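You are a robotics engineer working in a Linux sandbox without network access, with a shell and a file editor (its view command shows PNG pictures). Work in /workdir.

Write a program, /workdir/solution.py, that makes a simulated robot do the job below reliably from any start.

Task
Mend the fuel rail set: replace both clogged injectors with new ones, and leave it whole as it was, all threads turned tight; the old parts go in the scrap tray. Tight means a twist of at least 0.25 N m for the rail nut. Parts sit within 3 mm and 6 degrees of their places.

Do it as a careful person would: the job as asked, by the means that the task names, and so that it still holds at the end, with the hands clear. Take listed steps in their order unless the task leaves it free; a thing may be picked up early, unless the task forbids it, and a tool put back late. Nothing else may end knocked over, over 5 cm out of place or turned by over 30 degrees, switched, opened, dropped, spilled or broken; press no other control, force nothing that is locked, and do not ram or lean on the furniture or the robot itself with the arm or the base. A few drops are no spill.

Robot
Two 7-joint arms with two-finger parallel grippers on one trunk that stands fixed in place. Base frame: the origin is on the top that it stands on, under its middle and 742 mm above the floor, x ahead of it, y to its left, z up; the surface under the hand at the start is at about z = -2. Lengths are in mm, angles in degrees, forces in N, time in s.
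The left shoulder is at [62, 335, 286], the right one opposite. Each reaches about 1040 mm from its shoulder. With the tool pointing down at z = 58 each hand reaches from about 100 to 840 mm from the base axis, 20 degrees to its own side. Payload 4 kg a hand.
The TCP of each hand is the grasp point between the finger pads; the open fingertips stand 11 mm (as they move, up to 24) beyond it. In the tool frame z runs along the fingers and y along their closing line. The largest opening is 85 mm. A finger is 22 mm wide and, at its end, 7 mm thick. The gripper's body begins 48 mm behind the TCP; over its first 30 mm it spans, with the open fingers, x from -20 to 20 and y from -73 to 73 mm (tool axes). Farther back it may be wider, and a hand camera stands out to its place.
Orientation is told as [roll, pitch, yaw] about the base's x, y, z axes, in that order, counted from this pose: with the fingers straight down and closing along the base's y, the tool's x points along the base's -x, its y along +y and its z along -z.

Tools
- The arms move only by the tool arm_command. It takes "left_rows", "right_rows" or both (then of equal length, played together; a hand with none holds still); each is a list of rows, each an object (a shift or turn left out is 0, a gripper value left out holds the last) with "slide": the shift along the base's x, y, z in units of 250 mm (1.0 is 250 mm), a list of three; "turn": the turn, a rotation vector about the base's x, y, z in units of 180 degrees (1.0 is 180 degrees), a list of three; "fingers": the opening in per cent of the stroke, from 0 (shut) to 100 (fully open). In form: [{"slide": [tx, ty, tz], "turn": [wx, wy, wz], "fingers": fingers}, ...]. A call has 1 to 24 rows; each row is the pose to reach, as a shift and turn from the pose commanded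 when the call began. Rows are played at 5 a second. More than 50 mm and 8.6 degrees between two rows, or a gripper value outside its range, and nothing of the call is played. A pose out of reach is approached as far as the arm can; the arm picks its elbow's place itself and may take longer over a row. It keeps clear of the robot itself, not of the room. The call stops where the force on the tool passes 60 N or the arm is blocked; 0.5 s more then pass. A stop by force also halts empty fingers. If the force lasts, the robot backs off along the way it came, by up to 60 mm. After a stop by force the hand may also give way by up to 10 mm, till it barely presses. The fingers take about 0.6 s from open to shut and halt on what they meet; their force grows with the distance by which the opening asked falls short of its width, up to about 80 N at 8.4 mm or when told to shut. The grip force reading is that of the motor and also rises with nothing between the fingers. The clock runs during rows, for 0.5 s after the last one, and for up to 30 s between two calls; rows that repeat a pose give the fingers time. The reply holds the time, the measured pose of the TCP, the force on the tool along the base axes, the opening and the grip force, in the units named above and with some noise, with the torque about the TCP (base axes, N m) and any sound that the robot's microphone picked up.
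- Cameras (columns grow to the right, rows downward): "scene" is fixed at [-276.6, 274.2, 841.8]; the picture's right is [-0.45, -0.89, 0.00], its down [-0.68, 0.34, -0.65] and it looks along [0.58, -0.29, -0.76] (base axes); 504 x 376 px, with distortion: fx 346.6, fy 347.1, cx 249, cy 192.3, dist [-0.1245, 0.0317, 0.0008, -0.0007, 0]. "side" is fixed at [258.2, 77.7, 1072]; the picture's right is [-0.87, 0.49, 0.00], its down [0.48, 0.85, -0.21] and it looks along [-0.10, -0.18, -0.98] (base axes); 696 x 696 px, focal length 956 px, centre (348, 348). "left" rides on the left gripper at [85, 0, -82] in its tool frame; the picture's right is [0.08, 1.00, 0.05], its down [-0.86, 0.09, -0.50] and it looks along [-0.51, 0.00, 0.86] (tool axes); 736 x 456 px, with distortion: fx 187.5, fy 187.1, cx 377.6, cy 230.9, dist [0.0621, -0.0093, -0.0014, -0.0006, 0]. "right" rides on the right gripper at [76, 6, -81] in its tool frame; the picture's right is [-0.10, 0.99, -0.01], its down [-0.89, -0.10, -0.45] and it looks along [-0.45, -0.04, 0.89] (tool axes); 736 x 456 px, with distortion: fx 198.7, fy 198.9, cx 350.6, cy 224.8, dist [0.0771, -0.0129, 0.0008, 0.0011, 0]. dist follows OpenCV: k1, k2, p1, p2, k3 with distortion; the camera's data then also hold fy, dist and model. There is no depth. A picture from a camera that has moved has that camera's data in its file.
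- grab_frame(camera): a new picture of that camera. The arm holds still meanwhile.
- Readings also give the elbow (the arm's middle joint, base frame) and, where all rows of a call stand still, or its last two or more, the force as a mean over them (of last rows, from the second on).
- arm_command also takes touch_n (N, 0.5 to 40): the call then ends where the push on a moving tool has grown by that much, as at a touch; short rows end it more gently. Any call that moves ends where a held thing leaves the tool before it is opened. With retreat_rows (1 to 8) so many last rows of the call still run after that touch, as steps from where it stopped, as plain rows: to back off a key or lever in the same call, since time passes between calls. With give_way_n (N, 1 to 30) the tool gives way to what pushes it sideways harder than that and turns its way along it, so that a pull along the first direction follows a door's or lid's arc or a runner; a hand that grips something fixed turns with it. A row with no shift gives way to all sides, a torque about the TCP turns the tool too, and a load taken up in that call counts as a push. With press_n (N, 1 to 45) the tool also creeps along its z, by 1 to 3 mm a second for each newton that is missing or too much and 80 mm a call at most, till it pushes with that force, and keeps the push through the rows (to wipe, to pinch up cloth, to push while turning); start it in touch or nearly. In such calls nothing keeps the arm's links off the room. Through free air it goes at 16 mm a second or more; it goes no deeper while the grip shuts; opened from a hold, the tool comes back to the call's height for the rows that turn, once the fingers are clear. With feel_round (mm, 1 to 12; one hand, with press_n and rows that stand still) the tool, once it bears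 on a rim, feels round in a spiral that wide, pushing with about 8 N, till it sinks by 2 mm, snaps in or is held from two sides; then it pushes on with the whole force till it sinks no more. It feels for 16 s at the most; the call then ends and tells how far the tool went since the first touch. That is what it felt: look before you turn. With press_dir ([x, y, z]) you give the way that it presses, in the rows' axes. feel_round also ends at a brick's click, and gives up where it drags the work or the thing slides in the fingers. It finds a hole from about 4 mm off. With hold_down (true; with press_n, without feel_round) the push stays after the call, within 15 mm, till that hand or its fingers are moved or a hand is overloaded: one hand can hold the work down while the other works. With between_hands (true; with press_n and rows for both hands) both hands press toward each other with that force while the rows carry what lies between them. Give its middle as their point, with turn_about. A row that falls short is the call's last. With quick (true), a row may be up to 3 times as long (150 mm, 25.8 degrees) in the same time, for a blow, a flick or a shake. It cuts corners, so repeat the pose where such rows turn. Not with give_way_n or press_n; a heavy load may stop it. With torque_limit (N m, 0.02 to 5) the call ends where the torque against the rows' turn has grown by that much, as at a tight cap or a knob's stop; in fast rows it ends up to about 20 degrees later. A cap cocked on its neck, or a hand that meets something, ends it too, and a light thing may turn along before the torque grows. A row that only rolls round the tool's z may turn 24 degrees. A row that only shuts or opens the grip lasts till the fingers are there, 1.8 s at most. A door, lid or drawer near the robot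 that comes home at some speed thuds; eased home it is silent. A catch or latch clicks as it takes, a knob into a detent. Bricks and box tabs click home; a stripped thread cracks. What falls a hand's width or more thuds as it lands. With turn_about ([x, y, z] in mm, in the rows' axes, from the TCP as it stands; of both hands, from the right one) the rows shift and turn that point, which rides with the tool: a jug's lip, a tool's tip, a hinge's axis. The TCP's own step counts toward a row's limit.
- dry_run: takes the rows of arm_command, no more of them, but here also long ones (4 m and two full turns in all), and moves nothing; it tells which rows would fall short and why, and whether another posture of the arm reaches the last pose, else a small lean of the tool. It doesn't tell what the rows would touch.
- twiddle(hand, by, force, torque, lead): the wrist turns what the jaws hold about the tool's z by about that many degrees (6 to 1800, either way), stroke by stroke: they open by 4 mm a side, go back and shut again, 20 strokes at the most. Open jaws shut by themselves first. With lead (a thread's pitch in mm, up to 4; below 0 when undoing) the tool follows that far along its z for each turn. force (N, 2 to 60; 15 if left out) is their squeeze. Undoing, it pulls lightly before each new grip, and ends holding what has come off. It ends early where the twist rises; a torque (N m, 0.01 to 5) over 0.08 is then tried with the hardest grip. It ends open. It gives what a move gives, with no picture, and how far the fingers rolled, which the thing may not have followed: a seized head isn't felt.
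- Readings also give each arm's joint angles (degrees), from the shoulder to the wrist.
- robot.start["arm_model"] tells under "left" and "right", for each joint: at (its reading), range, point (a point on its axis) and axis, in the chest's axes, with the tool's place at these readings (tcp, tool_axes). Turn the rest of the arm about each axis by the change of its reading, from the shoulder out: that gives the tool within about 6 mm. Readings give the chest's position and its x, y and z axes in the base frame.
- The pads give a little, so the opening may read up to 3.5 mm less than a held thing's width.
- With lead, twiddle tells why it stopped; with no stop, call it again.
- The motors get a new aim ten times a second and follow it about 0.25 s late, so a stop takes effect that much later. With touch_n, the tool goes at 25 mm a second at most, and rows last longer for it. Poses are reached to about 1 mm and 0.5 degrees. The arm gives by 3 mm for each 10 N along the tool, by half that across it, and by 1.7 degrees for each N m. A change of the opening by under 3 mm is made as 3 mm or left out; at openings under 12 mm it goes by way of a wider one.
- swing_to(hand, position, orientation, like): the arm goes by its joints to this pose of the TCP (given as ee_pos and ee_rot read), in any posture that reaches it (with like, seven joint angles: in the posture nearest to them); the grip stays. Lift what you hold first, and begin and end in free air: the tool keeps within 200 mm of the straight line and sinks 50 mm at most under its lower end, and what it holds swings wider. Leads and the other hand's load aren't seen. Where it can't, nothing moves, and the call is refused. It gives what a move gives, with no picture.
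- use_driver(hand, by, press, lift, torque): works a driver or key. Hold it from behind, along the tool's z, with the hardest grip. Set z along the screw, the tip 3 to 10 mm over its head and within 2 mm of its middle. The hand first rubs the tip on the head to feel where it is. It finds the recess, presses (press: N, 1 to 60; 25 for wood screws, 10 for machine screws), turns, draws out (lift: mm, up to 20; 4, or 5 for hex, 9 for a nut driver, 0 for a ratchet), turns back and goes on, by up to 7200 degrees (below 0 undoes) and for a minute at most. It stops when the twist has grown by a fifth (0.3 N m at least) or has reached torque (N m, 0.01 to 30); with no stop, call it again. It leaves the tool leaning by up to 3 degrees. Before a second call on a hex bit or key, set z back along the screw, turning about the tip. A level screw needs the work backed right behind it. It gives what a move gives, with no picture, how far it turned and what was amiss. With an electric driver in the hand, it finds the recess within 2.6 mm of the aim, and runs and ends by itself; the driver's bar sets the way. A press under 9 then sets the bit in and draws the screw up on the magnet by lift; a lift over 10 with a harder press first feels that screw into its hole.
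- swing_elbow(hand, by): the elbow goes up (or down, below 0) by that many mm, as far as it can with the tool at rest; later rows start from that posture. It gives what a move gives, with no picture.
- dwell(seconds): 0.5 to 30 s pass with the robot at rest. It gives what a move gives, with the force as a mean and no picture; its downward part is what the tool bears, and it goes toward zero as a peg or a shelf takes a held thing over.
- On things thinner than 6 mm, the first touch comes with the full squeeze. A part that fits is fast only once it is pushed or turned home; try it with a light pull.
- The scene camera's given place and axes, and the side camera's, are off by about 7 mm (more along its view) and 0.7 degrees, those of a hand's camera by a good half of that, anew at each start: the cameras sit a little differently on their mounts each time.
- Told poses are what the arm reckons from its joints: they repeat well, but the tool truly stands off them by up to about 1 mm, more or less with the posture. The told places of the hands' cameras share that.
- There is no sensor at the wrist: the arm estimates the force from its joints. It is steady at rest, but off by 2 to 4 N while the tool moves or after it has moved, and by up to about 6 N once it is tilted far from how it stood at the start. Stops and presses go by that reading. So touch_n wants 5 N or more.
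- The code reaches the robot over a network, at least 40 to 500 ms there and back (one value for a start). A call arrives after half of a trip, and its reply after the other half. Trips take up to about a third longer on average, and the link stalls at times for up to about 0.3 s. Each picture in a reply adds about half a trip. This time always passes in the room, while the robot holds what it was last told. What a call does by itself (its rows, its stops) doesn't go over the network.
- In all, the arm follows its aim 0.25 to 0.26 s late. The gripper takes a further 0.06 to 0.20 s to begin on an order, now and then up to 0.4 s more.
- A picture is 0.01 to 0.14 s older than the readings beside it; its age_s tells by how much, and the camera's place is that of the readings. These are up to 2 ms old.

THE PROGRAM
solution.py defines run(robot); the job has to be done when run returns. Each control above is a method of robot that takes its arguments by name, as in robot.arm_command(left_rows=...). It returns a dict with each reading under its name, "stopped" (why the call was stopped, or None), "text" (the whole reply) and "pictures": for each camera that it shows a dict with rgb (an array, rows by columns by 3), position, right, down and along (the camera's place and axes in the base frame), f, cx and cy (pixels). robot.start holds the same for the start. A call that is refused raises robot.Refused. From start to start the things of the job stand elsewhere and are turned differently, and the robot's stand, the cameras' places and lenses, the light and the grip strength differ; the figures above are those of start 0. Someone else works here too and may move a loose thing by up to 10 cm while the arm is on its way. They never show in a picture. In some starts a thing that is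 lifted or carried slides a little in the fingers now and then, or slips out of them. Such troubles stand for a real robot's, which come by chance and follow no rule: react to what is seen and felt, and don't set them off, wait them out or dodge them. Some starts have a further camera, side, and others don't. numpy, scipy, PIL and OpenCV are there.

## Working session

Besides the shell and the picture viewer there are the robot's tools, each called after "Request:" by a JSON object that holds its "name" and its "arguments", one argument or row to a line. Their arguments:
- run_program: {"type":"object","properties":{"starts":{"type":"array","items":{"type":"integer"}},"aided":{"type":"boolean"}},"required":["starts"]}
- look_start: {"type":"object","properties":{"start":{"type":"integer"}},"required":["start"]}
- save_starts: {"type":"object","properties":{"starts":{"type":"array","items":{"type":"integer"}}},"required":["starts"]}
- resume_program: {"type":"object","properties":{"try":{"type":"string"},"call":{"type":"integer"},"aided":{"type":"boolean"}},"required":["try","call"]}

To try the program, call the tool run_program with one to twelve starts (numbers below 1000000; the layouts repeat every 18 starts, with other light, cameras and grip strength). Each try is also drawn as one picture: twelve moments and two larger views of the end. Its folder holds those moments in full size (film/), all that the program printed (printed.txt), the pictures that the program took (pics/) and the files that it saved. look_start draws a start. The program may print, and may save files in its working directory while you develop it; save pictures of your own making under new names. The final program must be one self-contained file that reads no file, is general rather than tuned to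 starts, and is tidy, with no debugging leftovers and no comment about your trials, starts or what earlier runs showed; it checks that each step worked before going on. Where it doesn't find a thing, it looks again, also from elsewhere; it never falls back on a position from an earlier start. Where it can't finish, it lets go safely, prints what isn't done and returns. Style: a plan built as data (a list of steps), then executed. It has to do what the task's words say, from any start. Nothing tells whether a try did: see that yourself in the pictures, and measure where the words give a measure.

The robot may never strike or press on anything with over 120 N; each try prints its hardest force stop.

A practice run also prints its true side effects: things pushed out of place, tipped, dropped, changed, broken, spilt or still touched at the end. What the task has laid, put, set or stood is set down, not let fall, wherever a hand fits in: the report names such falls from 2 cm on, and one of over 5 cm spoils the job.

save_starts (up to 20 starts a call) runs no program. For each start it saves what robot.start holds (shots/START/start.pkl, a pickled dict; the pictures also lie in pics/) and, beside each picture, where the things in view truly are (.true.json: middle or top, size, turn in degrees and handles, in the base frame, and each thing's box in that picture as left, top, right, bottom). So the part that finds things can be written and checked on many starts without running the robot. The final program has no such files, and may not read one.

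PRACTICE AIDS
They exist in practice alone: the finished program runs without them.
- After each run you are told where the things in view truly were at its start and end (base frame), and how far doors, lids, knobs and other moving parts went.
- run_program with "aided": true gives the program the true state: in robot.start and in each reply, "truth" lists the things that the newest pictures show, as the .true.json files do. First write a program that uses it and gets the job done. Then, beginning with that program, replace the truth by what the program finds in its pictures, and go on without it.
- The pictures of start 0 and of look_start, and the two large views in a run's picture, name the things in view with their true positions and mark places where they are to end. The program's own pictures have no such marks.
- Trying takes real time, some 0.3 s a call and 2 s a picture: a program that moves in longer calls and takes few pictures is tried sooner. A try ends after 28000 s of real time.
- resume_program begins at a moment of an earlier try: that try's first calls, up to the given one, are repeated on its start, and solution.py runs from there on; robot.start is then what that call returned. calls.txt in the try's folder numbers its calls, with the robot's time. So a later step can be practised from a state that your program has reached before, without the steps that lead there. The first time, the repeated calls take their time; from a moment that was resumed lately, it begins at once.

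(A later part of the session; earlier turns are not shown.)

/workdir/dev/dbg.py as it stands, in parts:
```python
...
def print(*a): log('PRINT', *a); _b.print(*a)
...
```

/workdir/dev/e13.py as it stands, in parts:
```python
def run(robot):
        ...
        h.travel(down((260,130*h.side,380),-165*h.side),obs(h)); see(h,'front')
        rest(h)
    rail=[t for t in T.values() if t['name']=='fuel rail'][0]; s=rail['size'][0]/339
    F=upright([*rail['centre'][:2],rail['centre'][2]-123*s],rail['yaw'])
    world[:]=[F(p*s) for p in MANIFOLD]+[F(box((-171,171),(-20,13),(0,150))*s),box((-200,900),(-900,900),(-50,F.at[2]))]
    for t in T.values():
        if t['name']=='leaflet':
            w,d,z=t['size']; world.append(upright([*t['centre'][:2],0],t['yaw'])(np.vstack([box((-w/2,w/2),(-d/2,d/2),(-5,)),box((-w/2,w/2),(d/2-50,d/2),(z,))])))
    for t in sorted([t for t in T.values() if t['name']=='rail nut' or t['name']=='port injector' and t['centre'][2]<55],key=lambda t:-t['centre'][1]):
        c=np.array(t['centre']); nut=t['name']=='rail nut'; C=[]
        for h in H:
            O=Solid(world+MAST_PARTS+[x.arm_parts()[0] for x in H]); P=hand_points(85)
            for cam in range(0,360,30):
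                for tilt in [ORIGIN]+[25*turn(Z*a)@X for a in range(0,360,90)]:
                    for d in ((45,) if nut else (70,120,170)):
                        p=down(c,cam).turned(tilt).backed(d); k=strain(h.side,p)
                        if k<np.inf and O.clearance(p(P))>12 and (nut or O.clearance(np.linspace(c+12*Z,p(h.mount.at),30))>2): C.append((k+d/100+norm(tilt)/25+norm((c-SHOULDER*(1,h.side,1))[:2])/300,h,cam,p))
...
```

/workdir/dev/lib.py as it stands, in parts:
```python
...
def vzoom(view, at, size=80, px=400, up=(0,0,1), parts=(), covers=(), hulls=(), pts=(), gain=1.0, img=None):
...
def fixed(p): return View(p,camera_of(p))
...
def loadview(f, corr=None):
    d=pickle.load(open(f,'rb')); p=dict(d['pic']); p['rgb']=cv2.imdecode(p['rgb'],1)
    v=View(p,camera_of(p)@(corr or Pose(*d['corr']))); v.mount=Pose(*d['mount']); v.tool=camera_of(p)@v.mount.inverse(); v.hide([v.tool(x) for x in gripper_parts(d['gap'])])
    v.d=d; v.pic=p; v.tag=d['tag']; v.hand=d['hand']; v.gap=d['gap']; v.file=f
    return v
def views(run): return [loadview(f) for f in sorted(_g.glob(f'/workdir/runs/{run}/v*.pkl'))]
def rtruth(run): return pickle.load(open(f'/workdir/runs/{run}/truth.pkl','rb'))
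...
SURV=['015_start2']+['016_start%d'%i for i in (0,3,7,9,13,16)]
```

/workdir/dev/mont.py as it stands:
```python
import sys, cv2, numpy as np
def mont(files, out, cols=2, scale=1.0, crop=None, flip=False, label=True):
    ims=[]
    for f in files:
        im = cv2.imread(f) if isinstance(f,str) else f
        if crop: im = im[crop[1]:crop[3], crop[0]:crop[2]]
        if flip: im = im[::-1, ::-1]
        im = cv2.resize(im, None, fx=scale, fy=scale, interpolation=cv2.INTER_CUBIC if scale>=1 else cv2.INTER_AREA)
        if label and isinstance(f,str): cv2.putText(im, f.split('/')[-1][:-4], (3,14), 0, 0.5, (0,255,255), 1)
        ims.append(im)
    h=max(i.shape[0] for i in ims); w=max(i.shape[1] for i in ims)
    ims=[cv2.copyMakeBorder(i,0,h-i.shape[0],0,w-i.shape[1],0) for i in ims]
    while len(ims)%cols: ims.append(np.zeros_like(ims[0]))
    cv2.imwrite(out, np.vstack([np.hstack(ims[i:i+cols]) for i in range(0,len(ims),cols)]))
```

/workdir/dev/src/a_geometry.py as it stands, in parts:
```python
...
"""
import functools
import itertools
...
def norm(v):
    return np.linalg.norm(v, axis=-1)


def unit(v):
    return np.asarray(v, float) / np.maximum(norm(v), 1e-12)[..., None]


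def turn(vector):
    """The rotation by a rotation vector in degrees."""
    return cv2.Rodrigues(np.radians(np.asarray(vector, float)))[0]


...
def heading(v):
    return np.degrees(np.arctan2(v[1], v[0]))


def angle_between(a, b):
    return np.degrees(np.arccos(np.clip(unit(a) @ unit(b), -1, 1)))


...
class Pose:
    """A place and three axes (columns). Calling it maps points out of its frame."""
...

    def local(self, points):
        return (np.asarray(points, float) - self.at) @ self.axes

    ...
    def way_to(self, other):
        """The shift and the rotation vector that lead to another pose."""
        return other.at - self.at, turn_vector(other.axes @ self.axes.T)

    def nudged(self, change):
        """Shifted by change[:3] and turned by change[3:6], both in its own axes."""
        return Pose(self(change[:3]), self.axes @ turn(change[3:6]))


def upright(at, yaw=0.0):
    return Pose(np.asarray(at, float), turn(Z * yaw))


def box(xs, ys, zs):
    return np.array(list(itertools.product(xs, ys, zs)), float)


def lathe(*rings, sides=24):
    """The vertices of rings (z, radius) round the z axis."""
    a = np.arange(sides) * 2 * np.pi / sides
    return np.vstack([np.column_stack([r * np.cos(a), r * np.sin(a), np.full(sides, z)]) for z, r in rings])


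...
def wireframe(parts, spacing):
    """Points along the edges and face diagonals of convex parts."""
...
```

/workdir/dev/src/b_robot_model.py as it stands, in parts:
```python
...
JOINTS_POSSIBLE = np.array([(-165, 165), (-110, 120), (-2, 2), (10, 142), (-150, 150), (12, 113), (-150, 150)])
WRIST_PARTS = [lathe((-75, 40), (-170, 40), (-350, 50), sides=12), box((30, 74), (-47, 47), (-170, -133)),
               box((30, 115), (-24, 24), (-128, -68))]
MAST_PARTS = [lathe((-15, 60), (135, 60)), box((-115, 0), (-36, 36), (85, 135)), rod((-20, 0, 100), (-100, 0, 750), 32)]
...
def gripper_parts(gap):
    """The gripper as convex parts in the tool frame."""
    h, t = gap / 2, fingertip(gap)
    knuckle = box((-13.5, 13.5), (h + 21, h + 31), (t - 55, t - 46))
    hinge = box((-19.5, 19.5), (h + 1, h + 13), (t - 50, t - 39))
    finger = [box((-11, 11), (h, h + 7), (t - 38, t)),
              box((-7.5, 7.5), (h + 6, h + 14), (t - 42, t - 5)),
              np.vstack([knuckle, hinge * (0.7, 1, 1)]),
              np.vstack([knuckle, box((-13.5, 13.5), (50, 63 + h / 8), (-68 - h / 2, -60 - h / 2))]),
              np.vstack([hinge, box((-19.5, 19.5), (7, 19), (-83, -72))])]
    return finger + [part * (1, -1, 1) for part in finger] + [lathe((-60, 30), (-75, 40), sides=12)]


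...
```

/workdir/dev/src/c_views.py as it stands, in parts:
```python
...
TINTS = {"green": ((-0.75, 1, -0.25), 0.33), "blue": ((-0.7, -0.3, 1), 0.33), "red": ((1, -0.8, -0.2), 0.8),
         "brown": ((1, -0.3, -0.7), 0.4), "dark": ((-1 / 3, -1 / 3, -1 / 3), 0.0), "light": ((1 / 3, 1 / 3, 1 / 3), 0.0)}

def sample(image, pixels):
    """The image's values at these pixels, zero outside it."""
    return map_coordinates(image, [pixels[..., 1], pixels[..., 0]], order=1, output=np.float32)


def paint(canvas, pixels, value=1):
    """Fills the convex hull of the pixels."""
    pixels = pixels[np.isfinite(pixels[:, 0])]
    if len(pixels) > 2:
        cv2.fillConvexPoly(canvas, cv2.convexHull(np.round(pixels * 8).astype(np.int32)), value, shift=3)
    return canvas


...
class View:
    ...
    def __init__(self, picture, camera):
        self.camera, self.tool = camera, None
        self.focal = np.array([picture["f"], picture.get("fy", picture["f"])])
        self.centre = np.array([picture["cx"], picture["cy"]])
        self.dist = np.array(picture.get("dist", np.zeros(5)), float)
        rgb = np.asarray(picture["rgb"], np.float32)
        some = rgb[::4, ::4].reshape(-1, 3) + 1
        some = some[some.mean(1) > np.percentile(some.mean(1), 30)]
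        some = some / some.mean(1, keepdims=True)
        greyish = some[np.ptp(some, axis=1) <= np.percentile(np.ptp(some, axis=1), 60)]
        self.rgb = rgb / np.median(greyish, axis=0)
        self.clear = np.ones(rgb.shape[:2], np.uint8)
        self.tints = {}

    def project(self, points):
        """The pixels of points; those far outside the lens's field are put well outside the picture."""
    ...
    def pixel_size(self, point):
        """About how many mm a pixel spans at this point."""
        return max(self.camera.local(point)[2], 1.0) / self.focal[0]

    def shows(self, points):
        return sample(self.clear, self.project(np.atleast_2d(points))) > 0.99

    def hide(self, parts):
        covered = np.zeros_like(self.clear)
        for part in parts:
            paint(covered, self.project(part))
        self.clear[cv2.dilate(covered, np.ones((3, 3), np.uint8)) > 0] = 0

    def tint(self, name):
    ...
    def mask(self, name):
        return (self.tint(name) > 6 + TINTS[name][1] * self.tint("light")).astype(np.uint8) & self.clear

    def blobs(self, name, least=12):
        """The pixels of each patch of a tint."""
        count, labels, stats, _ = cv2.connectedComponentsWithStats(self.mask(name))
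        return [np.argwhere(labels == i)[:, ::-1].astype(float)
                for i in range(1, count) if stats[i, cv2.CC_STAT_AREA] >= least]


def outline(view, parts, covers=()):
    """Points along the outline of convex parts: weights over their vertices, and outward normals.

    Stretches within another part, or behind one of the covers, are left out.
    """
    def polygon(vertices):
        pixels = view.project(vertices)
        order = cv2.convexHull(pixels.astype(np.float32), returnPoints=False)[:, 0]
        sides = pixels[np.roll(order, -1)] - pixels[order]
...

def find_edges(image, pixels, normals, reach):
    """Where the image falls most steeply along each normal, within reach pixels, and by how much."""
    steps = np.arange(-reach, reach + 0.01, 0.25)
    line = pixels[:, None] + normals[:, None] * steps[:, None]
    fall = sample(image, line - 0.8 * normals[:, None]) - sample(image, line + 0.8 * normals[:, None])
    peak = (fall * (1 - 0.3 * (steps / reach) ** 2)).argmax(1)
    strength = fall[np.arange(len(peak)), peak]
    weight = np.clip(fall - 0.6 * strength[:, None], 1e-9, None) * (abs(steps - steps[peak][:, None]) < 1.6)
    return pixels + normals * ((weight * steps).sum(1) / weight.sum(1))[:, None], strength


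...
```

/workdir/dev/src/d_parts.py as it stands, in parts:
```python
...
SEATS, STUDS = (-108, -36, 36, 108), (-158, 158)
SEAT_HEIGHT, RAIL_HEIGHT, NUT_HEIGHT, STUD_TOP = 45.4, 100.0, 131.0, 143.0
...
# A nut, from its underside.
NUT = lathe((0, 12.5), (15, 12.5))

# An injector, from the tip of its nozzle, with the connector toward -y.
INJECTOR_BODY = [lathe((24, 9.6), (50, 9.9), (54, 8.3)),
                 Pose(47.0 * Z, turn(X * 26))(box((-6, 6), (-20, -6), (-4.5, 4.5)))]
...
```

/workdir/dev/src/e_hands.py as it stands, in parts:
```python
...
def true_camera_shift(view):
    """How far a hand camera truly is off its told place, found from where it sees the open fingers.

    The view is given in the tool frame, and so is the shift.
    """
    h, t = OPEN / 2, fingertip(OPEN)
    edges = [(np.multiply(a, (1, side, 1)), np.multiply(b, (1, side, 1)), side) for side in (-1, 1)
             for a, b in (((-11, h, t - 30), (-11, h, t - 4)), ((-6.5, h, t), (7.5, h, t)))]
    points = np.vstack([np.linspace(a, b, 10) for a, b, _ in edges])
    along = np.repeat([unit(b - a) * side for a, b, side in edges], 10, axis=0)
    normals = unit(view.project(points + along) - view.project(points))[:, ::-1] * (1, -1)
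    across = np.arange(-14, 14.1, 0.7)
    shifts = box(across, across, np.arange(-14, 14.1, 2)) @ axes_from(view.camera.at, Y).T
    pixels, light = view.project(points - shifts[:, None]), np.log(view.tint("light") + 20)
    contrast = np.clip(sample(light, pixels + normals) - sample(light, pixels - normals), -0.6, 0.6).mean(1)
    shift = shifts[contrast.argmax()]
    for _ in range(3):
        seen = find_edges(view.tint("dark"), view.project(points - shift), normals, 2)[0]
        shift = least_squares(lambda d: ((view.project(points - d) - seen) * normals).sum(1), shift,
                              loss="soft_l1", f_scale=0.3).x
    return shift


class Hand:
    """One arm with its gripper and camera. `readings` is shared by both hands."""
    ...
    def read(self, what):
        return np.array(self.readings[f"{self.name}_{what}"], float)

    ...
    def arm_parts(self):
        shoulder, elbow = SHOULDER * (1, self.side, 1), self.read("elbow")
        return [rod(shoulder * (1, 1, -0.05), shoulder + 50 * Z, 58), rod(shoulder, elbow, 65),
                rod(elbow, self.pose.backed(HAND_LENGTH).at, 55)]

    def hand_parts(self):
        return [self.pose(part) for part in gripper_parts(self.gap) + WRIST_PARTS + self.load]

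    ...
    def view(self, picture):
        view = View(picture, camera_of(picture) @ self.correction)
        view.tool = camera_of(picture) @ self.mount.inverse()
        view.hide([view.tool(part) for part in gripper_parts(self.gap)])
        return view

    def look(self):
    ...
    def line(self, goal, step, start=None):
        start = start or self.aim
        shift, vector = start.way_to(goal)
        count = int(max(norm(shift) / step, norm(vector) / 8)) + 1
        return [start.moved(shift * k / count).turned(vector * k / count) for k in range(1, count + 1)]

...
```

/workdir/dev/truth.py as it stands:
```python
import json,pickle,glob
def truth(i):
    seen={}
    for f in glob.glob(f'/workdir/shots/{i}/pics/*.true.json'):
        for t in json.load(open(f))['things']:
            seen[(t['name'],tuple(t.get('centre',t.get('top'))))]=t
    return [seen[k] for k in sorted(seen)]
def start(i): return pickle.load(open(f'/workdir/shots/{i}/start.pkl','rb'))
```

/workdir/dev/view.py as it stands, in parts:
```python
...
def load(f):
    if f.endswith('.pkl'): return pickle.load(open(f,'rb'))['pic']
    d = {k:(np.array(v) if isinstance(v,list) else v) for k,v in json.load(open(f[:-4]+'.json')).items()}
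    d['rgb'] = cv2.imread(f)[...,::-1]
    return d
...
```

View /workdir/v/a.jpg

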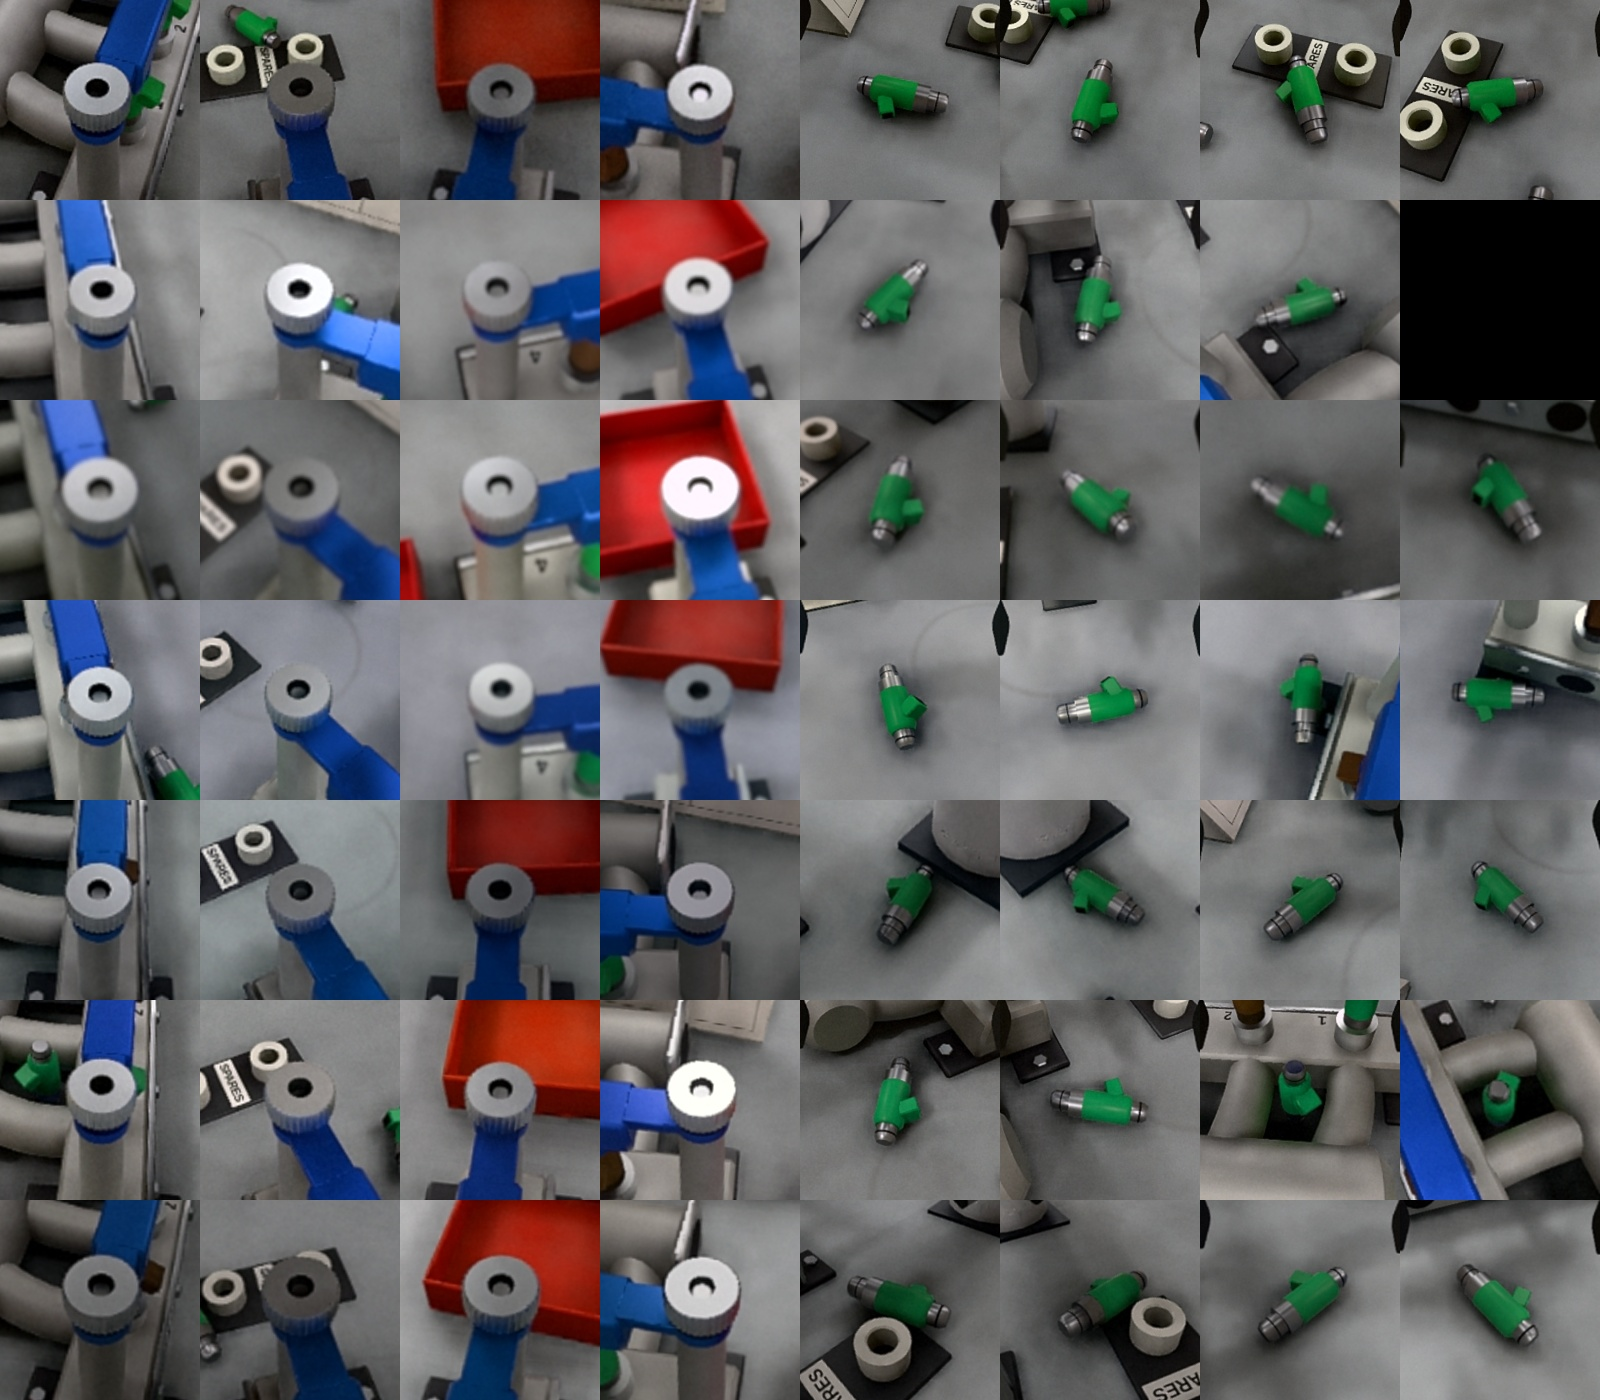

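```bash
cd /workdir/dev; python3 - <<'E'
p='src/c_views.py'; s=open(p).read()
a=s.index("def find_edges")
s=s[:a]+'''def falls(view, tint, pixels, normals):
    """By how much a tint falls along the normals at these pixels; with no tint, how much the colour changes."""
    def fall(name):
        return sample(view.tint(name), pixels - 0.8 * normals) - sample(view.tint(name), pixels + 0.8 * normals)

    return fall(tint) if tint else np.sqrt(sum(fall(name) ** 2 for name in ("light", "blue", "red")))


def find_edges(view, tint, pixels, normals, reach):
    """Where the tint falls most steeply along each normal, within reach pixels, and by how much."""
    steps = np.arange(-reach, reach + 0.01, 0.25)
    fall = falls(view, tint, pixels[:, None] + normals[:, None] * steps[:, None], normals[:, None])
    peak = (fall * (1 - 0.3 * (steps / reach) ** 2)).argmax(1)
    strength = fall[np.arange(len(peak)), peak]
    weight = np.clip(fall - 0.6 * strength[:, None], 1e-9, None) * (abs(steps - steps[peak][:, None]) < 1.6)
    return pixels + normals * ((weight * steps).sum(1) / weight.sum(1))[:, None], strength


def align(views, shape, spreads, reaches=(6, 4, 3, 2.5, 2.5)):
    """Fits a shape's outlines to the edges in the views.

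    shape(x) lists (tint, parts, covers); each x is expected within its spread of zero.
    Returns x and the share of the outlines that then lies on an edge.
    """
    spreads = np.array(spreads, float)
    x, share = np.zeros(len(spreads)), 0.0
    for reach in reaches:
        shapes = [shape(x)] + [shape(x + step) for step in np.diag(spreads * 1e-3)]
        slopes, misses, strengths = [], [], []
        for (k, (tint, parts, covers)), view in itertools.product(enumerate(shapes[0]), views):
            weights, normals = outline(view, parts, covers)
            if len(weights) < 6:
                continue
            pixels = view.project(weights @ np.array([np.vstack(version[k][1]) for version in shapes]))
            edges, strength = find_edges(view, tint, pixels[0], normals, reach)
            slopes.append(((pixels[1:] - pixels[0]) * normals).sum(2).T * 1e3)
            misses.append(((edges - pixels[0]) * normals).sum(1))
            strengths.append(np.clip(strength / max(np.percentile(strength, 60), 8.0), 0, 1))
        if not slopes:
            return x, 0.0
        slopes, misses, strengths = np.vstack(slopes), np.concatenate(misses), np.concatenate(strengths)
        change = np.zeros(len(x))
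        for slack in np.geomspace(reach / 2, reach / 6, 5):
            weighted = slopes.T * strengths ** 2 / (1 + ((misses - slopes @ change) / slack) ** 2)
            change = np.linalg.solve(weighted @ slopes + np.eye(len(x)), weighted @ misses - x / spreads)
        x = x + change * spreads
        share = np.mean((abs(misses - slopes @ change) < 1.0) & (strengths > 0.25))
    return x, share
'''
open(p,'w').write(s)
p='src/e_hands.py'; s=open(p).read()
s=s.replace('find_edges(view.tint("dark"), view','find_edges(view, "dark", view')
open(p,'w').write(s)
p='src/b_robot_model.py'; s=open(p).read()
s=s.replace("lathe((-60, 30), (-75, 40), sides=12)]","lathe((-60, 30), (-75, 40), (-135, 40), sides=12)]").replace("lathe((-75, 40), (-170, 40), (-350, 50)","lathe((-135, 40), (-350, 50)")
open(p,'w').write(s)
E
cat > t1.py <<'E'
from lib import *
A=[]
for r in SURV:
    V=[v for v in views(r) if isinstance(v.tag,tuple) and v.tag[0]=='rail nut']
    N=sorted({tuple(v.tag[1]) for v in V}); s=norm(np.subtract(*N)[:2])/316
    for n in N:
        G=[v for v in V if tuple(v.tag[1])==n]; B=np.array(n)-7.5*s*Z
        def shape(x,free=False):
            d=np.r_[x[3:],0,0,0]
            return [(None,[B+x[:3]+s*lathe((15,12.5+d[0]))],()),("dark",[B+x[:3]+s*lathe((15,4+d[1]))],()),(None,[B+x[:3]+s*lathe((d[2],12.5+d[0]),(15,12.5+d[0]))],())]
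        x,q=align(G,shape,[3,3,3,1,1,2]); d=x[3:]
        P=[align([v],lambda y:shape(np.r_[y+x[:2],x[2:]]),[3,3],(3,2.5,2.5,2.5))[0] for v in G]
        print(r[4:],G[0].hand[0],'s %.3f'%s,x,'%.2f'%q,*[(np.r_[p,0]@v.tool.axes)[:2] for p,v in zip(P,G)]); A.append(x)
print(np.mean(A,0),np.std(A,0))
E
python3 t1.py
```

```text
start2 r s 0.933 [-0.43 -0.11 -0.74 -0.75  0.14 -3.83] 0.83 [0.02 0.16] [-0.07 -0.01] [0.03 0.1 ]
start2 l s 0.933 [ 0.83  0.06  0.24 -0.83  0.24 -5.99] 0.72 [0.04 0.14] [-0.09  0.05] [0.12 0.3 ]
start0 l s 0.954 [-0.37  0.33 -0.53 -0.84 -0.06  3.16] 0.92 [-0.01 -0.21] [-0.03 -0.42] [-0.03 -0.41]
start0 r s 0.954 [ 0.17 -0.77  0.95 -0.61 -0.05 -3.85] 0.77 [0.1  0.44] [-0.06 -0.13] [-0.06  0.43]
start3 l s 1.069 [ 0.31  0.22 -0.11 -0.76 -0.11 -3.4 ] 0.82 [-0.19 -0.29] [ 0.22 -0.45] [ 0.05 -0.18]
start3 r s 1.069 [-0.17  0.23  0.46 -0.45 -0.06 -2.6 ] 0.79 [-0.1   0.21] [0.2  0.15] [-0.03  0.04]
start7 l s 0.934 [ 0.09  0.85 -1.44 -0.81  0.2  -4.43] 0.81 [-0.15 -0.  ] [ 0.19 -0.35] [0.07 0.21]
start7 r s 0.934 [ 0.1   0.46 -0.04 -0.64 -0.18 -5.59] 0.81 [0.07 0.39] [ 0.04 -0.09] [-0.06  0.25]
start9 r s 0.940 [-0.08  0.06 -0.08 -0.79  0.15 -6.02] 0.83 [-0.13  0.24] [0.07 0.1 ] [-0.01  0.08]
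start9 l s 0.940 [ 0.31 -0.3  -0.64 -0.67  0.21 -3.52] 0.83 [0.01 0.14] [-0.07  0.02] [0.04 0.12]
start13 r s 0.967 [ 0.31 -0.13 -0.33 -0.75  0.19 -4.36] 0.78 [ 0.06 -0.23] [ 0.06 -0.4 ] [-0.23 -0.34]
start13 l s 0.967 [-0.41 -0.64  0.85 -0.75  0.17 -5.83] 0.83 [-0.04 -0.07] [ 0.06 -0.01] [-0.05  0.07]
start16 r s 1.061 [-0.39 -0.53  0.75 -0.72  0.16 -3.36] 0.79 [-0.05 -0.03] [0.04 0.01] [-0.04 -0.08]
start16 l s 1.061 [-0.2  -0.29  1.15 -0.65  0.18 -3.5 ] 0.79 [-0.06 -0.16] [ 0.1  -0.12] [ 0.01 -0.32]
[ 0.   -0.04  0.04 -0.72  0.08 -3.79] [0.35 0.43 0.72 0.1  0.14 2.21]
```

```bash
cd /workdir/dev; python3 - <<'E'
p='src/c_views.py'; s=open(p).read()
s=s.replace('''    def hide(self, parts):
        covered = np.zeros_like(self.clear)
        for part in parts:
            paint(covered, self.project(part))
        self.clear[cv2.dilate(covered, np.ones((3, 3), np.uint8)) > 0] = 0
''','''    def without(self, parts):
        """The same view, with what these parts cover left out."""
        covered = np.zeros_like(self.clear)
        for part in parts:
            points = wireframe([part], 40) if np.ptp(part, axis=0).max() > 150 else part
            paint(covered, self.project(points[unit(self.camera.local(points))[:, 2] > 0.2]))
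        view = copy.copy(self)
        view.clear = self.clear * (cv2.dilate(covered, np.ones((3, 3), np.uint8)) == 0)
        return view
''').replace("    pixels = pixels[np.isfinite(pixels[:, 0])]\n","")
a=s.index("    def blobs("); b=s.index("def outline(")
s=s[:a].rstrip()+'''


class Chart:
    """A grid of points on a level plane, on which several views can be compared."""

    def __init__(self, xs, ys, height, step):
        self.step = step
        self.points = np.stack(np.meshgrid(np.arange(*xs, step), np.arange(*ys, step), [height], indexing="ij"), -1)[:, :, 0]

    @classmethod
    def around(cls, point, reach, step):
        return cls((point[0] - reach, point[0] + reach), (point[1] - reach, point[1] + reach), point[2], step)

    def votes(self, views, mask_of):
        """For each point, the share of the views showing it whose mask holds there."""
        hits, seen = 0.0, 0.0
        for view in views:
            pixels = view.project(self.points)
            hits, seen = hits + sample(mask_of(view), pixels), seen + sample(view.clear, pixels)
        return hits / np.maximum(seen, 1)

    def patches(self, mask, least, most=np.inf):
        """The points of each connected patch with an area (mm2) between the bounds, the largest first."""
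        count, labels, stats, _ = cv2.connectedComponentsWithStats(mask.astype(np.uint8))
        areas = stats[:, cv2.CC_STAT_AREA] * self.step ** 2
        return [self.points[labels == k] for k in np.argsort(-areas) if k and least <= areas[k] <= most]


def rectangle(points):
    """The smallest level rectangle round points: its pose, with x along its longer side, and its size."""
    centre, size, yaw = cv2.minAreaRect(np.float32(points[:, :2]))
    return upright((*centre, points[0, 2]), yaw + 90 * (size[1] > size[0])), sorted(size, reverse=True)


'''+s[b:]
s+='''

def overlap(views, tint, parts, covers=()):
    """How well the parts cover the patch of a tint where they are, from 0 to 1."""
    middle, both, either = np.vstack(parts).mean(0), 0, 1
    for view in views:
        pixels = view.project(np.vstack(parts))
        span = 1.4 * np.ptp(pixels, axis=0).max()
        corner = (pixels.min(0) + pixels.max(0) - span) / 2
        grid = corner + np.dstack(np.meshgrid(np.arange(96), np.arange(96))) * span / 96
        drawn = np.zeros((96, 96), np.uint8)
        for part in parts:
            paint(drawn, (view.project(part) - corner) * 96 / span)
        for cover in covers:
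            if norm(cover.mean(0) - view.camera.at) < norm(middle - view.camera.at):
                paint(drawn, (view.project(cover) - corner) * 96 / span, 2)
        counted = (drawn < 2) & (sample(view.clear, grid) > 0.99)
        seen = sample(view.mask(tint), grid)[counted] > 0.5
        both, either = both + np.sum(seen & (drawn[counted] > 0)), either + np.sum(seen | (drawn[counted] > 0))
    return both / either
'''
s=s.replace('''        return (self.tint(name) > 6 + TINTS[name][1] * self.tint("light")).astype(np.uint8) & self.clear''','''        if name not in self.masks:
            self.masks[name] = self.tint(name) > 4 + TINTS[name][1] * self.tint("light")
        return self.masks[name] & self.clear''').replace("self.tints = {}","self.tints, self.masks = {}, {}")
open(p,'w').write(s)
p='src/e_hands.py'; s=open(p).read()
s=s.replace('''        view.hide([view.tool(part) for part in gripper_parts(self.gap)])
        return view
''','''        return view.without([view.tool(part) for part in gripper_parts(self.gap)])
''')
open(p,'w').write(s)
p='src/a_geometry.py'; s=open(p).read()
s=s.replace("import functools","import copy\nimport functools")
s=s.replace('''    def local(self''','''    def place(self, parts, scale=1.0):
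        return [self(part * scale) for part in parts]

    def local(self''')
open(p,'w').write(s)
p='lib.py'; s=open(p).read()
s=s.replace("v.hide([v.tool(x) for x in gripper_parts(d['gap'])])","v=v.without([v.tool(x) for x in gripper_parts(d['gap'])])")
s+='''
def armparts(v):
    out=[]
    for n in ('left','right'):
        h=Hand.__new__(Hand); h.name=n; h.side=1 if n=='left' else -1; h.readings=v.d['readings']; h.load=[]
        out+=h.arm_parts()+(h.hand_parts() if n!=v.hand else [])
    return out
def survey(r,tags=('start','rest','inner','front')): return [v.without(armparts(v)+MAST_PARTS) for v in views(r) if v.tag in tags]
'''
open(p,'w').write(s)
E
python3 - <<'E'
from lib import *
from truth import *
# tint ratios of the things, over all saved starts
R={k:[] for k in ('green','blue','red')}
for i in list(range(19))+[31,1010,500005]:
    s=start(i); T=truth(i)
    for n,p in s['pictures'].items():
        v=fixed(p)
        for t in T:
            k={'fuel rail':'blue','scrap tray':'red','port injector':'green'}.get(t['name'])
            if not k or 'centre' not in t or (k=='green' and t['centre'][2]>50): continue
            c=np.array(t['centre']); u=v.project(c).round().astype(int); w=int((50 if k!='green' else 25)/v.pixel_size(c))+1
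            if not v.shows(c)[0] or u.min()<w: continue
            a=(v.tint(k)/v.tint('light'))[u[1]-w:u[1]+w,u[0]-w:u[0]+w]; m=a>0.5*np.percentile(a,99)
            if np.percentile(a,99)>.2 and v.tint(k)[u[1]-w:u[1]+w,u[0]-w:u[0]+w].max()>25: R[k].append((round(float(np.median(a[m])),2),i,n[:2]))
for k in R: print(k,sorted(R[k])[:12],np.percentile([x[0] for x in R[k]],[10,50,90]))
E
```

```text
green [(0.63, 11, 'ri'), (0.66, 1, 'sc'), (0.8, 14, 'sc'), (0.82, 14, 'sc'), (0.83, 3, 'sc'), (0.85, 31, 'le'), (0.9, 0, 'sc'), (0.9, 8, 'sc'), (0.9, 1010, 'sc'), (0.91, 0, 'le'), (0.93, 0, 'sc'), (0.93, 3, 'si')] [0.98 1.21 1.6 ]
blue [(1.0, 14, 'sc'), (1.11, 0, 'si'), (1.16, 10, 'si'), (1.18, 14, 'si'), (1.23, 3, 'si'), (1.23, 7, 'sc'), (1.23, 31, 'le'), (1.26, 12, 'ri'), (1.27, 10, 'sc'), (1.28, 10, 'le'), (1.29, 5, 'si'), (1.29, 31, 'si')] [1.26 1.51 1.67]
red [(1.4, 10, 'si'), (1.43, 7, 'ri'), (1.52, 31, 'le'), (1.55, 4, 'si'), (1.55, 7, 'si'), (1.56, 8, 'si'), (1.57, 14, 'ri'), (1.58, 9, 'sc'), (1.59, 8, 'le'), (1.59, 12, 'sc'), (1.6, 13, 'si'), (1.6, 15, 'si')] [1.58 1.92 2.24]
```

```bash
cd /workdir/dev; python3 - <<'E'
p='src/c_views.py'; s=open(p).read()
a=s.index("TINTS ="); b=s.index("def sample")
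s=s[:a]+'''TINTS = {"green": ((-0.75, 1, -0.25), 0.5), "blue": ((-0.7, -0.3, 1), 0.5), "red": ((1, -0.8, -0.2), 0.9),
         "dark": ((-1 / 3, -1 / 3, -1 / 3), 0.0), "light": ((1 / 3, 1 / 3, 1 / 3), 0.0)}


'''+s[b:]
open(p,'w').write(s)
p='src/d_parts.py'; s=open(p).read()
s=s.replace("NUT = lathe((0, 12.5), (15, 12.5))","NUT, NUT_RIM, NUT_HOLE = lathe((0, 12.5), (15, 12.5)), lathe((15, 11.8)), lathe((15, 4.1))")
s=s[:s.index("INJECTOR_BODY")]+'''CONNECTOR = Pose(47.0 * Z, turn(X * 26))
INJECTOR_BODY = [lathe((24, 9.6), (50, 9.9), (54, 8.3)), CONNECTOR(box((-6, 6), (-20, -6), (-4.5, 4.5)))]
INJECTOR_ENDS = [lathe((0, 5), (2, 6.5), (14, 6.5)), lathe((14, 8.5), (24, 8.5)), lathe((54, 6.5), (61, 6.5), (64, 4))]
INJECTOR = INJECTOR_BODY + INJECTOR_ENDS
'''
open(p,'w').write(s)
E
cat > src/f_finding.py <<'E'
# ---------------------------------------------------------------- finding things

def fit_injector(views, pose, scale, spreads=(4, 4, 4, 8, 8, 20), reaches=(6, 4, 3, 2.5, 2.5)):
    """Refines a new injector's pose; also tells how well it then matches, from 0 to 1."""
    def shape(x):
        moved = pose @ upright(39 * scale * Z).nudged(x) @ upright(-39 * scale * Z)
        body, ends = moved.place(INJECTOR_BODY, scale), moved.place(INJECTOR_ENDS, scale)
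        return [("green", body, ends), (None, ends, body)], moved

    x, share = align(views, lambda x: shape(x)[0], spreads, reaches)
    outlines, pose = shape(x)
    return pose, overlap(views, *outlines[0]), share


def injector_pose(views, middle, scale):
    """The pose of a new injector whose green body lies about here, whichever way it lies or stands."""
    rests = [turn(Y * 90) @ turn(Z * roll) for roll in (10, 170, 270)] + [np.eye(3), turn(Y * 180)]
    guesses = [Pose(middle - axes @ (0, -2, 39) * scale, axes)
               for axes in (turn(Z * yaw) @ rest for yaw in range(0, 360, 15) for rest in rests)]
    guesses.sort(key=lambda pose: -overlap(views, "green", pose.place(INJECTOR_BODY, scale), pose.place(INJECTOR_ENDS, scale)))
    different = []
    for guess in guesses:
        if len(different) < 6 and all(norm(guess.way_to(other)[1]) > 35 for other in different):
            different.append(guess)
    return sorted((fit_injector(views, guess, scale) for guess in different), key=lambda fit: -fit[1] - fit[2])


def green_middle(views, near, reach):
    """The middle of the green patch nearest to a point, from the views that show it; None if none does."""
    weights, target, found = 0.02 * np.outer(Z, Z), 0.02 * near[2] * Z, False
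    for view in views:
        chart = Chart.around(near, reach + 30, 1.5)
        middles = [patch.mean(0) for patch in chart.patches(chart.votes([view], lambda v: v.mask("green")) > 0.5, 150, 2000)]
        middles = [middle for middle in middles if norm(middle - near) < reach]
        if middles:
            middle = min(middles, key=lambda middle: norm(middle - near))
            across = np.eye(3) - np.outer(*[unit(middle - view.camera.at)] * 2)
            weights, target, found = weights + across, target + across @ middle, True
    return np.linalg.solve(weights, target) if found else None
E
cat >> lib.py <<'E'
def tfix(r):
    T=rtruth(r); N=sorted([np.array(t['centre']) for t in T if t['name']=='rail nut'],key=lambda p:-p[1]); s=norm((N[1]-N[0])[:2])/316
    rail=[t for t in T if t['name']=='fuel rail'][0]
    return upright([*((N[0]+N[1])/2)[:2],rail['centre'][2]-123*s],heading(N[1]-N[0])),s
def seatedparts(F,s): return [p for x in SEATS for p in (F@upright(np.array([x,0,SEAT_HEIGHT])*s)).place(INJECTOR_BODY,s)]
E
cat > t2.py <<'E'
from lib import *
import time
ims=[]; OUT=[]
for r in SURV:
    V=[v for v in views(r) if isinstance(v.tag,tuple) and v.tag[0]!='rail nut']; F,s=tfix(r)
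    for n in sorted({tuple(v.tag[1]) for v in V}):
        G=[v.without(seatedparts(F,s)) for v in V if tuple(v.tag[1])==n]; t=time.time()
        m=green_middle(G,np.array([n[0]+5,n[1]-5,F.at[2]+10]),50); fits=injector_pose(G,m,s); P=fits[0][0]
        print(r[4:],len(G),P(np.array([0,-5,32])*s)-n,'h %.1f tilt %.1f droop %.1f'%(P((0,0,39*s))[2]-F.at[2],angle_between(P.axes[:,2],Z),90-angle_between(P.axes[:,1],Z)),['%.2f/%.2f/%d'%(f[1],f[2],norm(f[0].way_to(P)[1])) for f in fits[:4]],'%.1fs'%(time.time()-t))
        ims+=[vzoom(v,n,85,260,parts=P.place(INJECTOR_BODY,s),covers=P.place(INJECTOR_ENDS,s),hulls=P.place(INJECTOR_ENDS,s)) for v in G[:1]]
        OUT.append((r,[v.file for v in G],P.at,P.axes))
pickle.dump(OUT,open('/tmp/inj.pkl','wb'))
mont(ims,'../v/a.jpg',5)
E
python3 t2.py
```

```text
start2 2 [ 0.06  0.89 -0.05] h 13.2 tilt 80.6 droop 18.7 ['0.91/0.62/0', '0.85/0.41/173', '0.83/0.36/146', '0.78/0.38/123'] 0.4s
start2 2 [-0.9  -0.03 -0.77] h 9.7 tilt 88.6 droop 7.3 ['0.92/0.57/0', '0.80/0.54/77', '0.86/0.45/168', '0.80/0.43/168'] 0.4s
start0 1 [-10.33   5.95  -2.3 ] h 12.8 tilt 85.6 droop 64.0 ['0.94/0.53/0', '0.92/0.54/173', '0.87/0.48/153', '0.90/0.43/89'] 0.2s
start0 2 [-2.37  1.27 -0.71] h 9.8 tilt 96.0 droop 11.3 ['0.88/0.60/0', '0.82/0.62/169', '0.82/0.55/173', '0.83/0.53/80'] 0.3s
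start3 2 [-0.17 -0.17 -0.2 ] h 11.1 tilt 91.1 droop -11.1 ['0.91/0.62/0', '0.82/0.58/74', '0.82/0.53/170', '0.84/0.44/171'] 0.3s
start3 2 [-1.74 -0.66 -0.09] h 11.4 tilt 89.2 droop 10.1 ['0.93/0.67/0', '0.87/0.49/170', '0.83/0.44/171', '0.81/0.38/149'] 0.3s
start7 2 [-0.35  2.   -5.73] h 10.9 tilt 81.6 droop 23.7 ['0.89/0.71/0', '0.86/0.53/166', '0.80/0.48/143', '0.83/0.38/149'] 0.3s
start7 2 [1.16 0.47 0.19] h 8.8 tilt 88.4 droop -70.0 ['0.91/0.63/0', '0.91/0.57/82', '0.87/0.48/174', '0.88/0.47/169'] 0.3s
start9 2 [-0.65  0.11 -2.34] h 6.8 tilt 89.1 droop 5.0 ['0.90/0.68/0', '0.87/0.54/173', '0.85/0.55/166', '0.82/0.41/140'] 0.3s
start9 2 [-0.06  0.76 -1.1 ] h 7.6 tilt 88.7 droop -1.2 ['0.93/0.66/0', '0.86/0.49/172', '0.87/0.45/164', '0.86/0.44/141'] 0.3s
start13 2 [ 1.38 -0.15  1.67] h 40.3 tilt 1.0 droop -0.7 ['0.75/0.77/0', '0.68/0.50/172', '0.66/0.42/176', '0.66/0.36/150'] 0.3s
start13 2 [-0.77 -0.36  0.91] h 11.0 tilt 89.3 droop -10.0 ['0.94/0.71/0', '0.86/0.54/61', '0.87/0.48/168', '0.83/0.48/170'] 0.3s
start16 2 [ 0.64 -1.01  0.57] h 12.0 tilt 88.0 droop 7.9 ['0.94/0.71/0', '0.87/0.60/89', '0.84/0.58/169', '0.86/0.51/169'] 0.3s
start16 2 [ 0.33 -0.42  1.54] h 17.1 tilt 89.1 droop 21.8 ['0.90/0.73/0', '0.77/0.63/101', '0.87/0.47/172', '0.77/0.45/170'] 0.3s
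```

View /workdir/v/a.jpg

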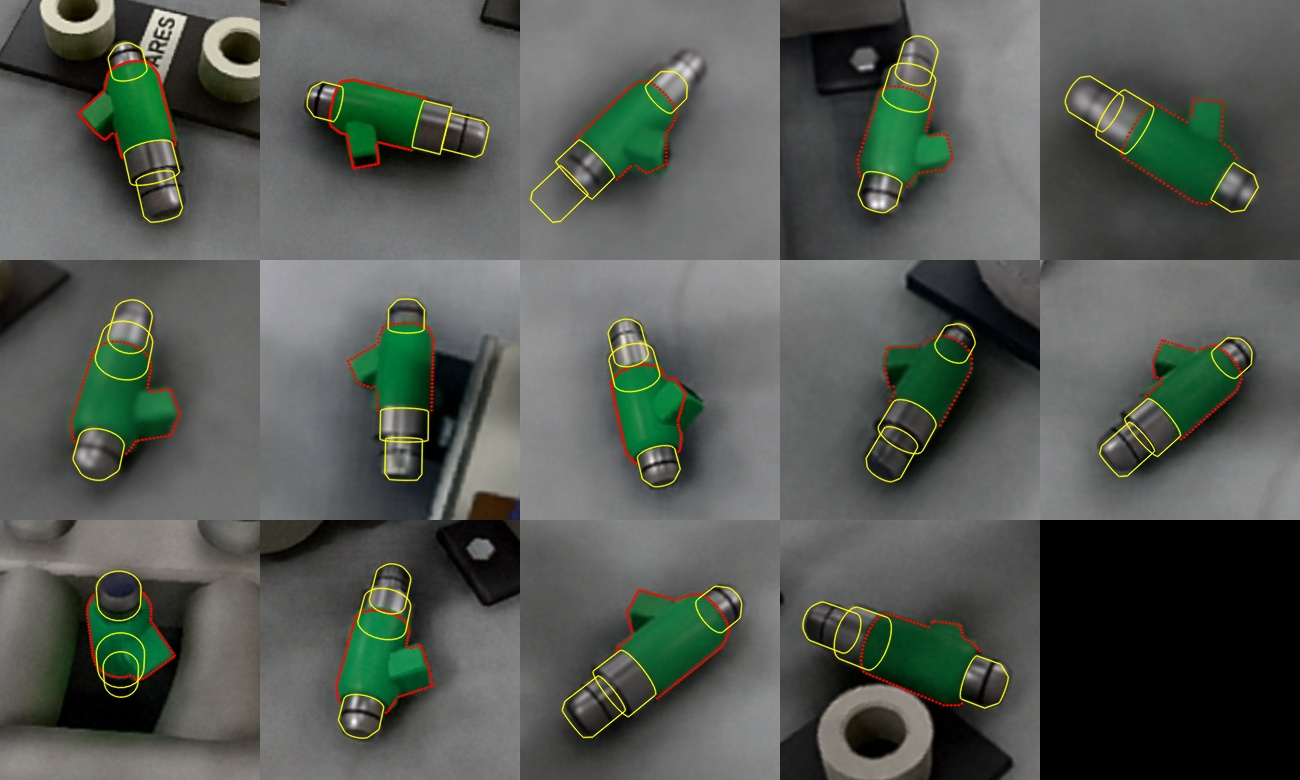

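```bash
cd /workdir/dev; cat >> lib.py <<'E'
def flat(v,P,a,b,ra,rb,s,k=8,step=5,gain=1.3):
    A=np.arange(ra[0]*k,ra[1]*k)/k; B=np.arange(rb[1]*k,rb[0]*k,-1)/k
    uv=v.project(P(s*(A[None,:,None]*np.array(a)+B[:,None,None]*np.array(b)))).astype(np.float32)
    im=cv2.remap(np.clip(v.rgb[...,::-1]*gain,0,255).astype(np.uint8),uv[...,0],uv[...,1],cv2.INTER_CUBIC); g=im.copy()
    for i,x in enumerate(A):
        if x%step==0: cv2.line(g,(i,0),(i,len(B)),(0,255,255),1)
    for i,x in enumerate(B):
        if x%step==0: cv2.line(g,(0,i),(len(A),i),(0,255,255),1)
    im=cv2.addWeighted(im,.85,g,.15,0)
    for i,x in enumerate(A):
        if x%(2*step)==0: cv2.putText(im,str(int(x)),(i+1,10),0,.35,(0,0,255))
    for i,x in enumerate(B):
        if x%(2*step)==0: cv2.putText(im,str(int(x)),(1,i-1),0,.35,(0,0,255))
    return im
E
python3 - <<'E'
from lib import *
O=pickle.load(open('/tmp/inj.pkl','rb')); ims=[]
for k,j in ((1,0),(0,1),(11,1),(6,1),(7,1),(13,0)):
    r,fs,at,ax=O[k]; P=Pose(at,ax); F,s=tfix(r); v=loadview(fs[j])
    e=P.local(v.camera.at); b=unit(np.cross(Z,e)); print(e,b)
    ims.append(flat(v,P,Z,b,(-5,70),(-24,24),s,k=7))
mont(ims,'../v/a.jpg',3)
E
```

```text
[155.83 -65.53  12.28] [ 0.39  0.92 -0.  ]
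[159.32 -36.16  71.22] [ 0.22  0.98 -0.  ]
[159.33  52.09  48.83] [-0.31  0.95  0.  ]
[265.96  26.14  63.65] [-0.1  1.   0. ]
[ 124.09 -121.3    15.74] [ 0.7   0.72 -0.  ]
[ 69.45 128.89  87.79] [-0.88  0.47  0.  ]
```

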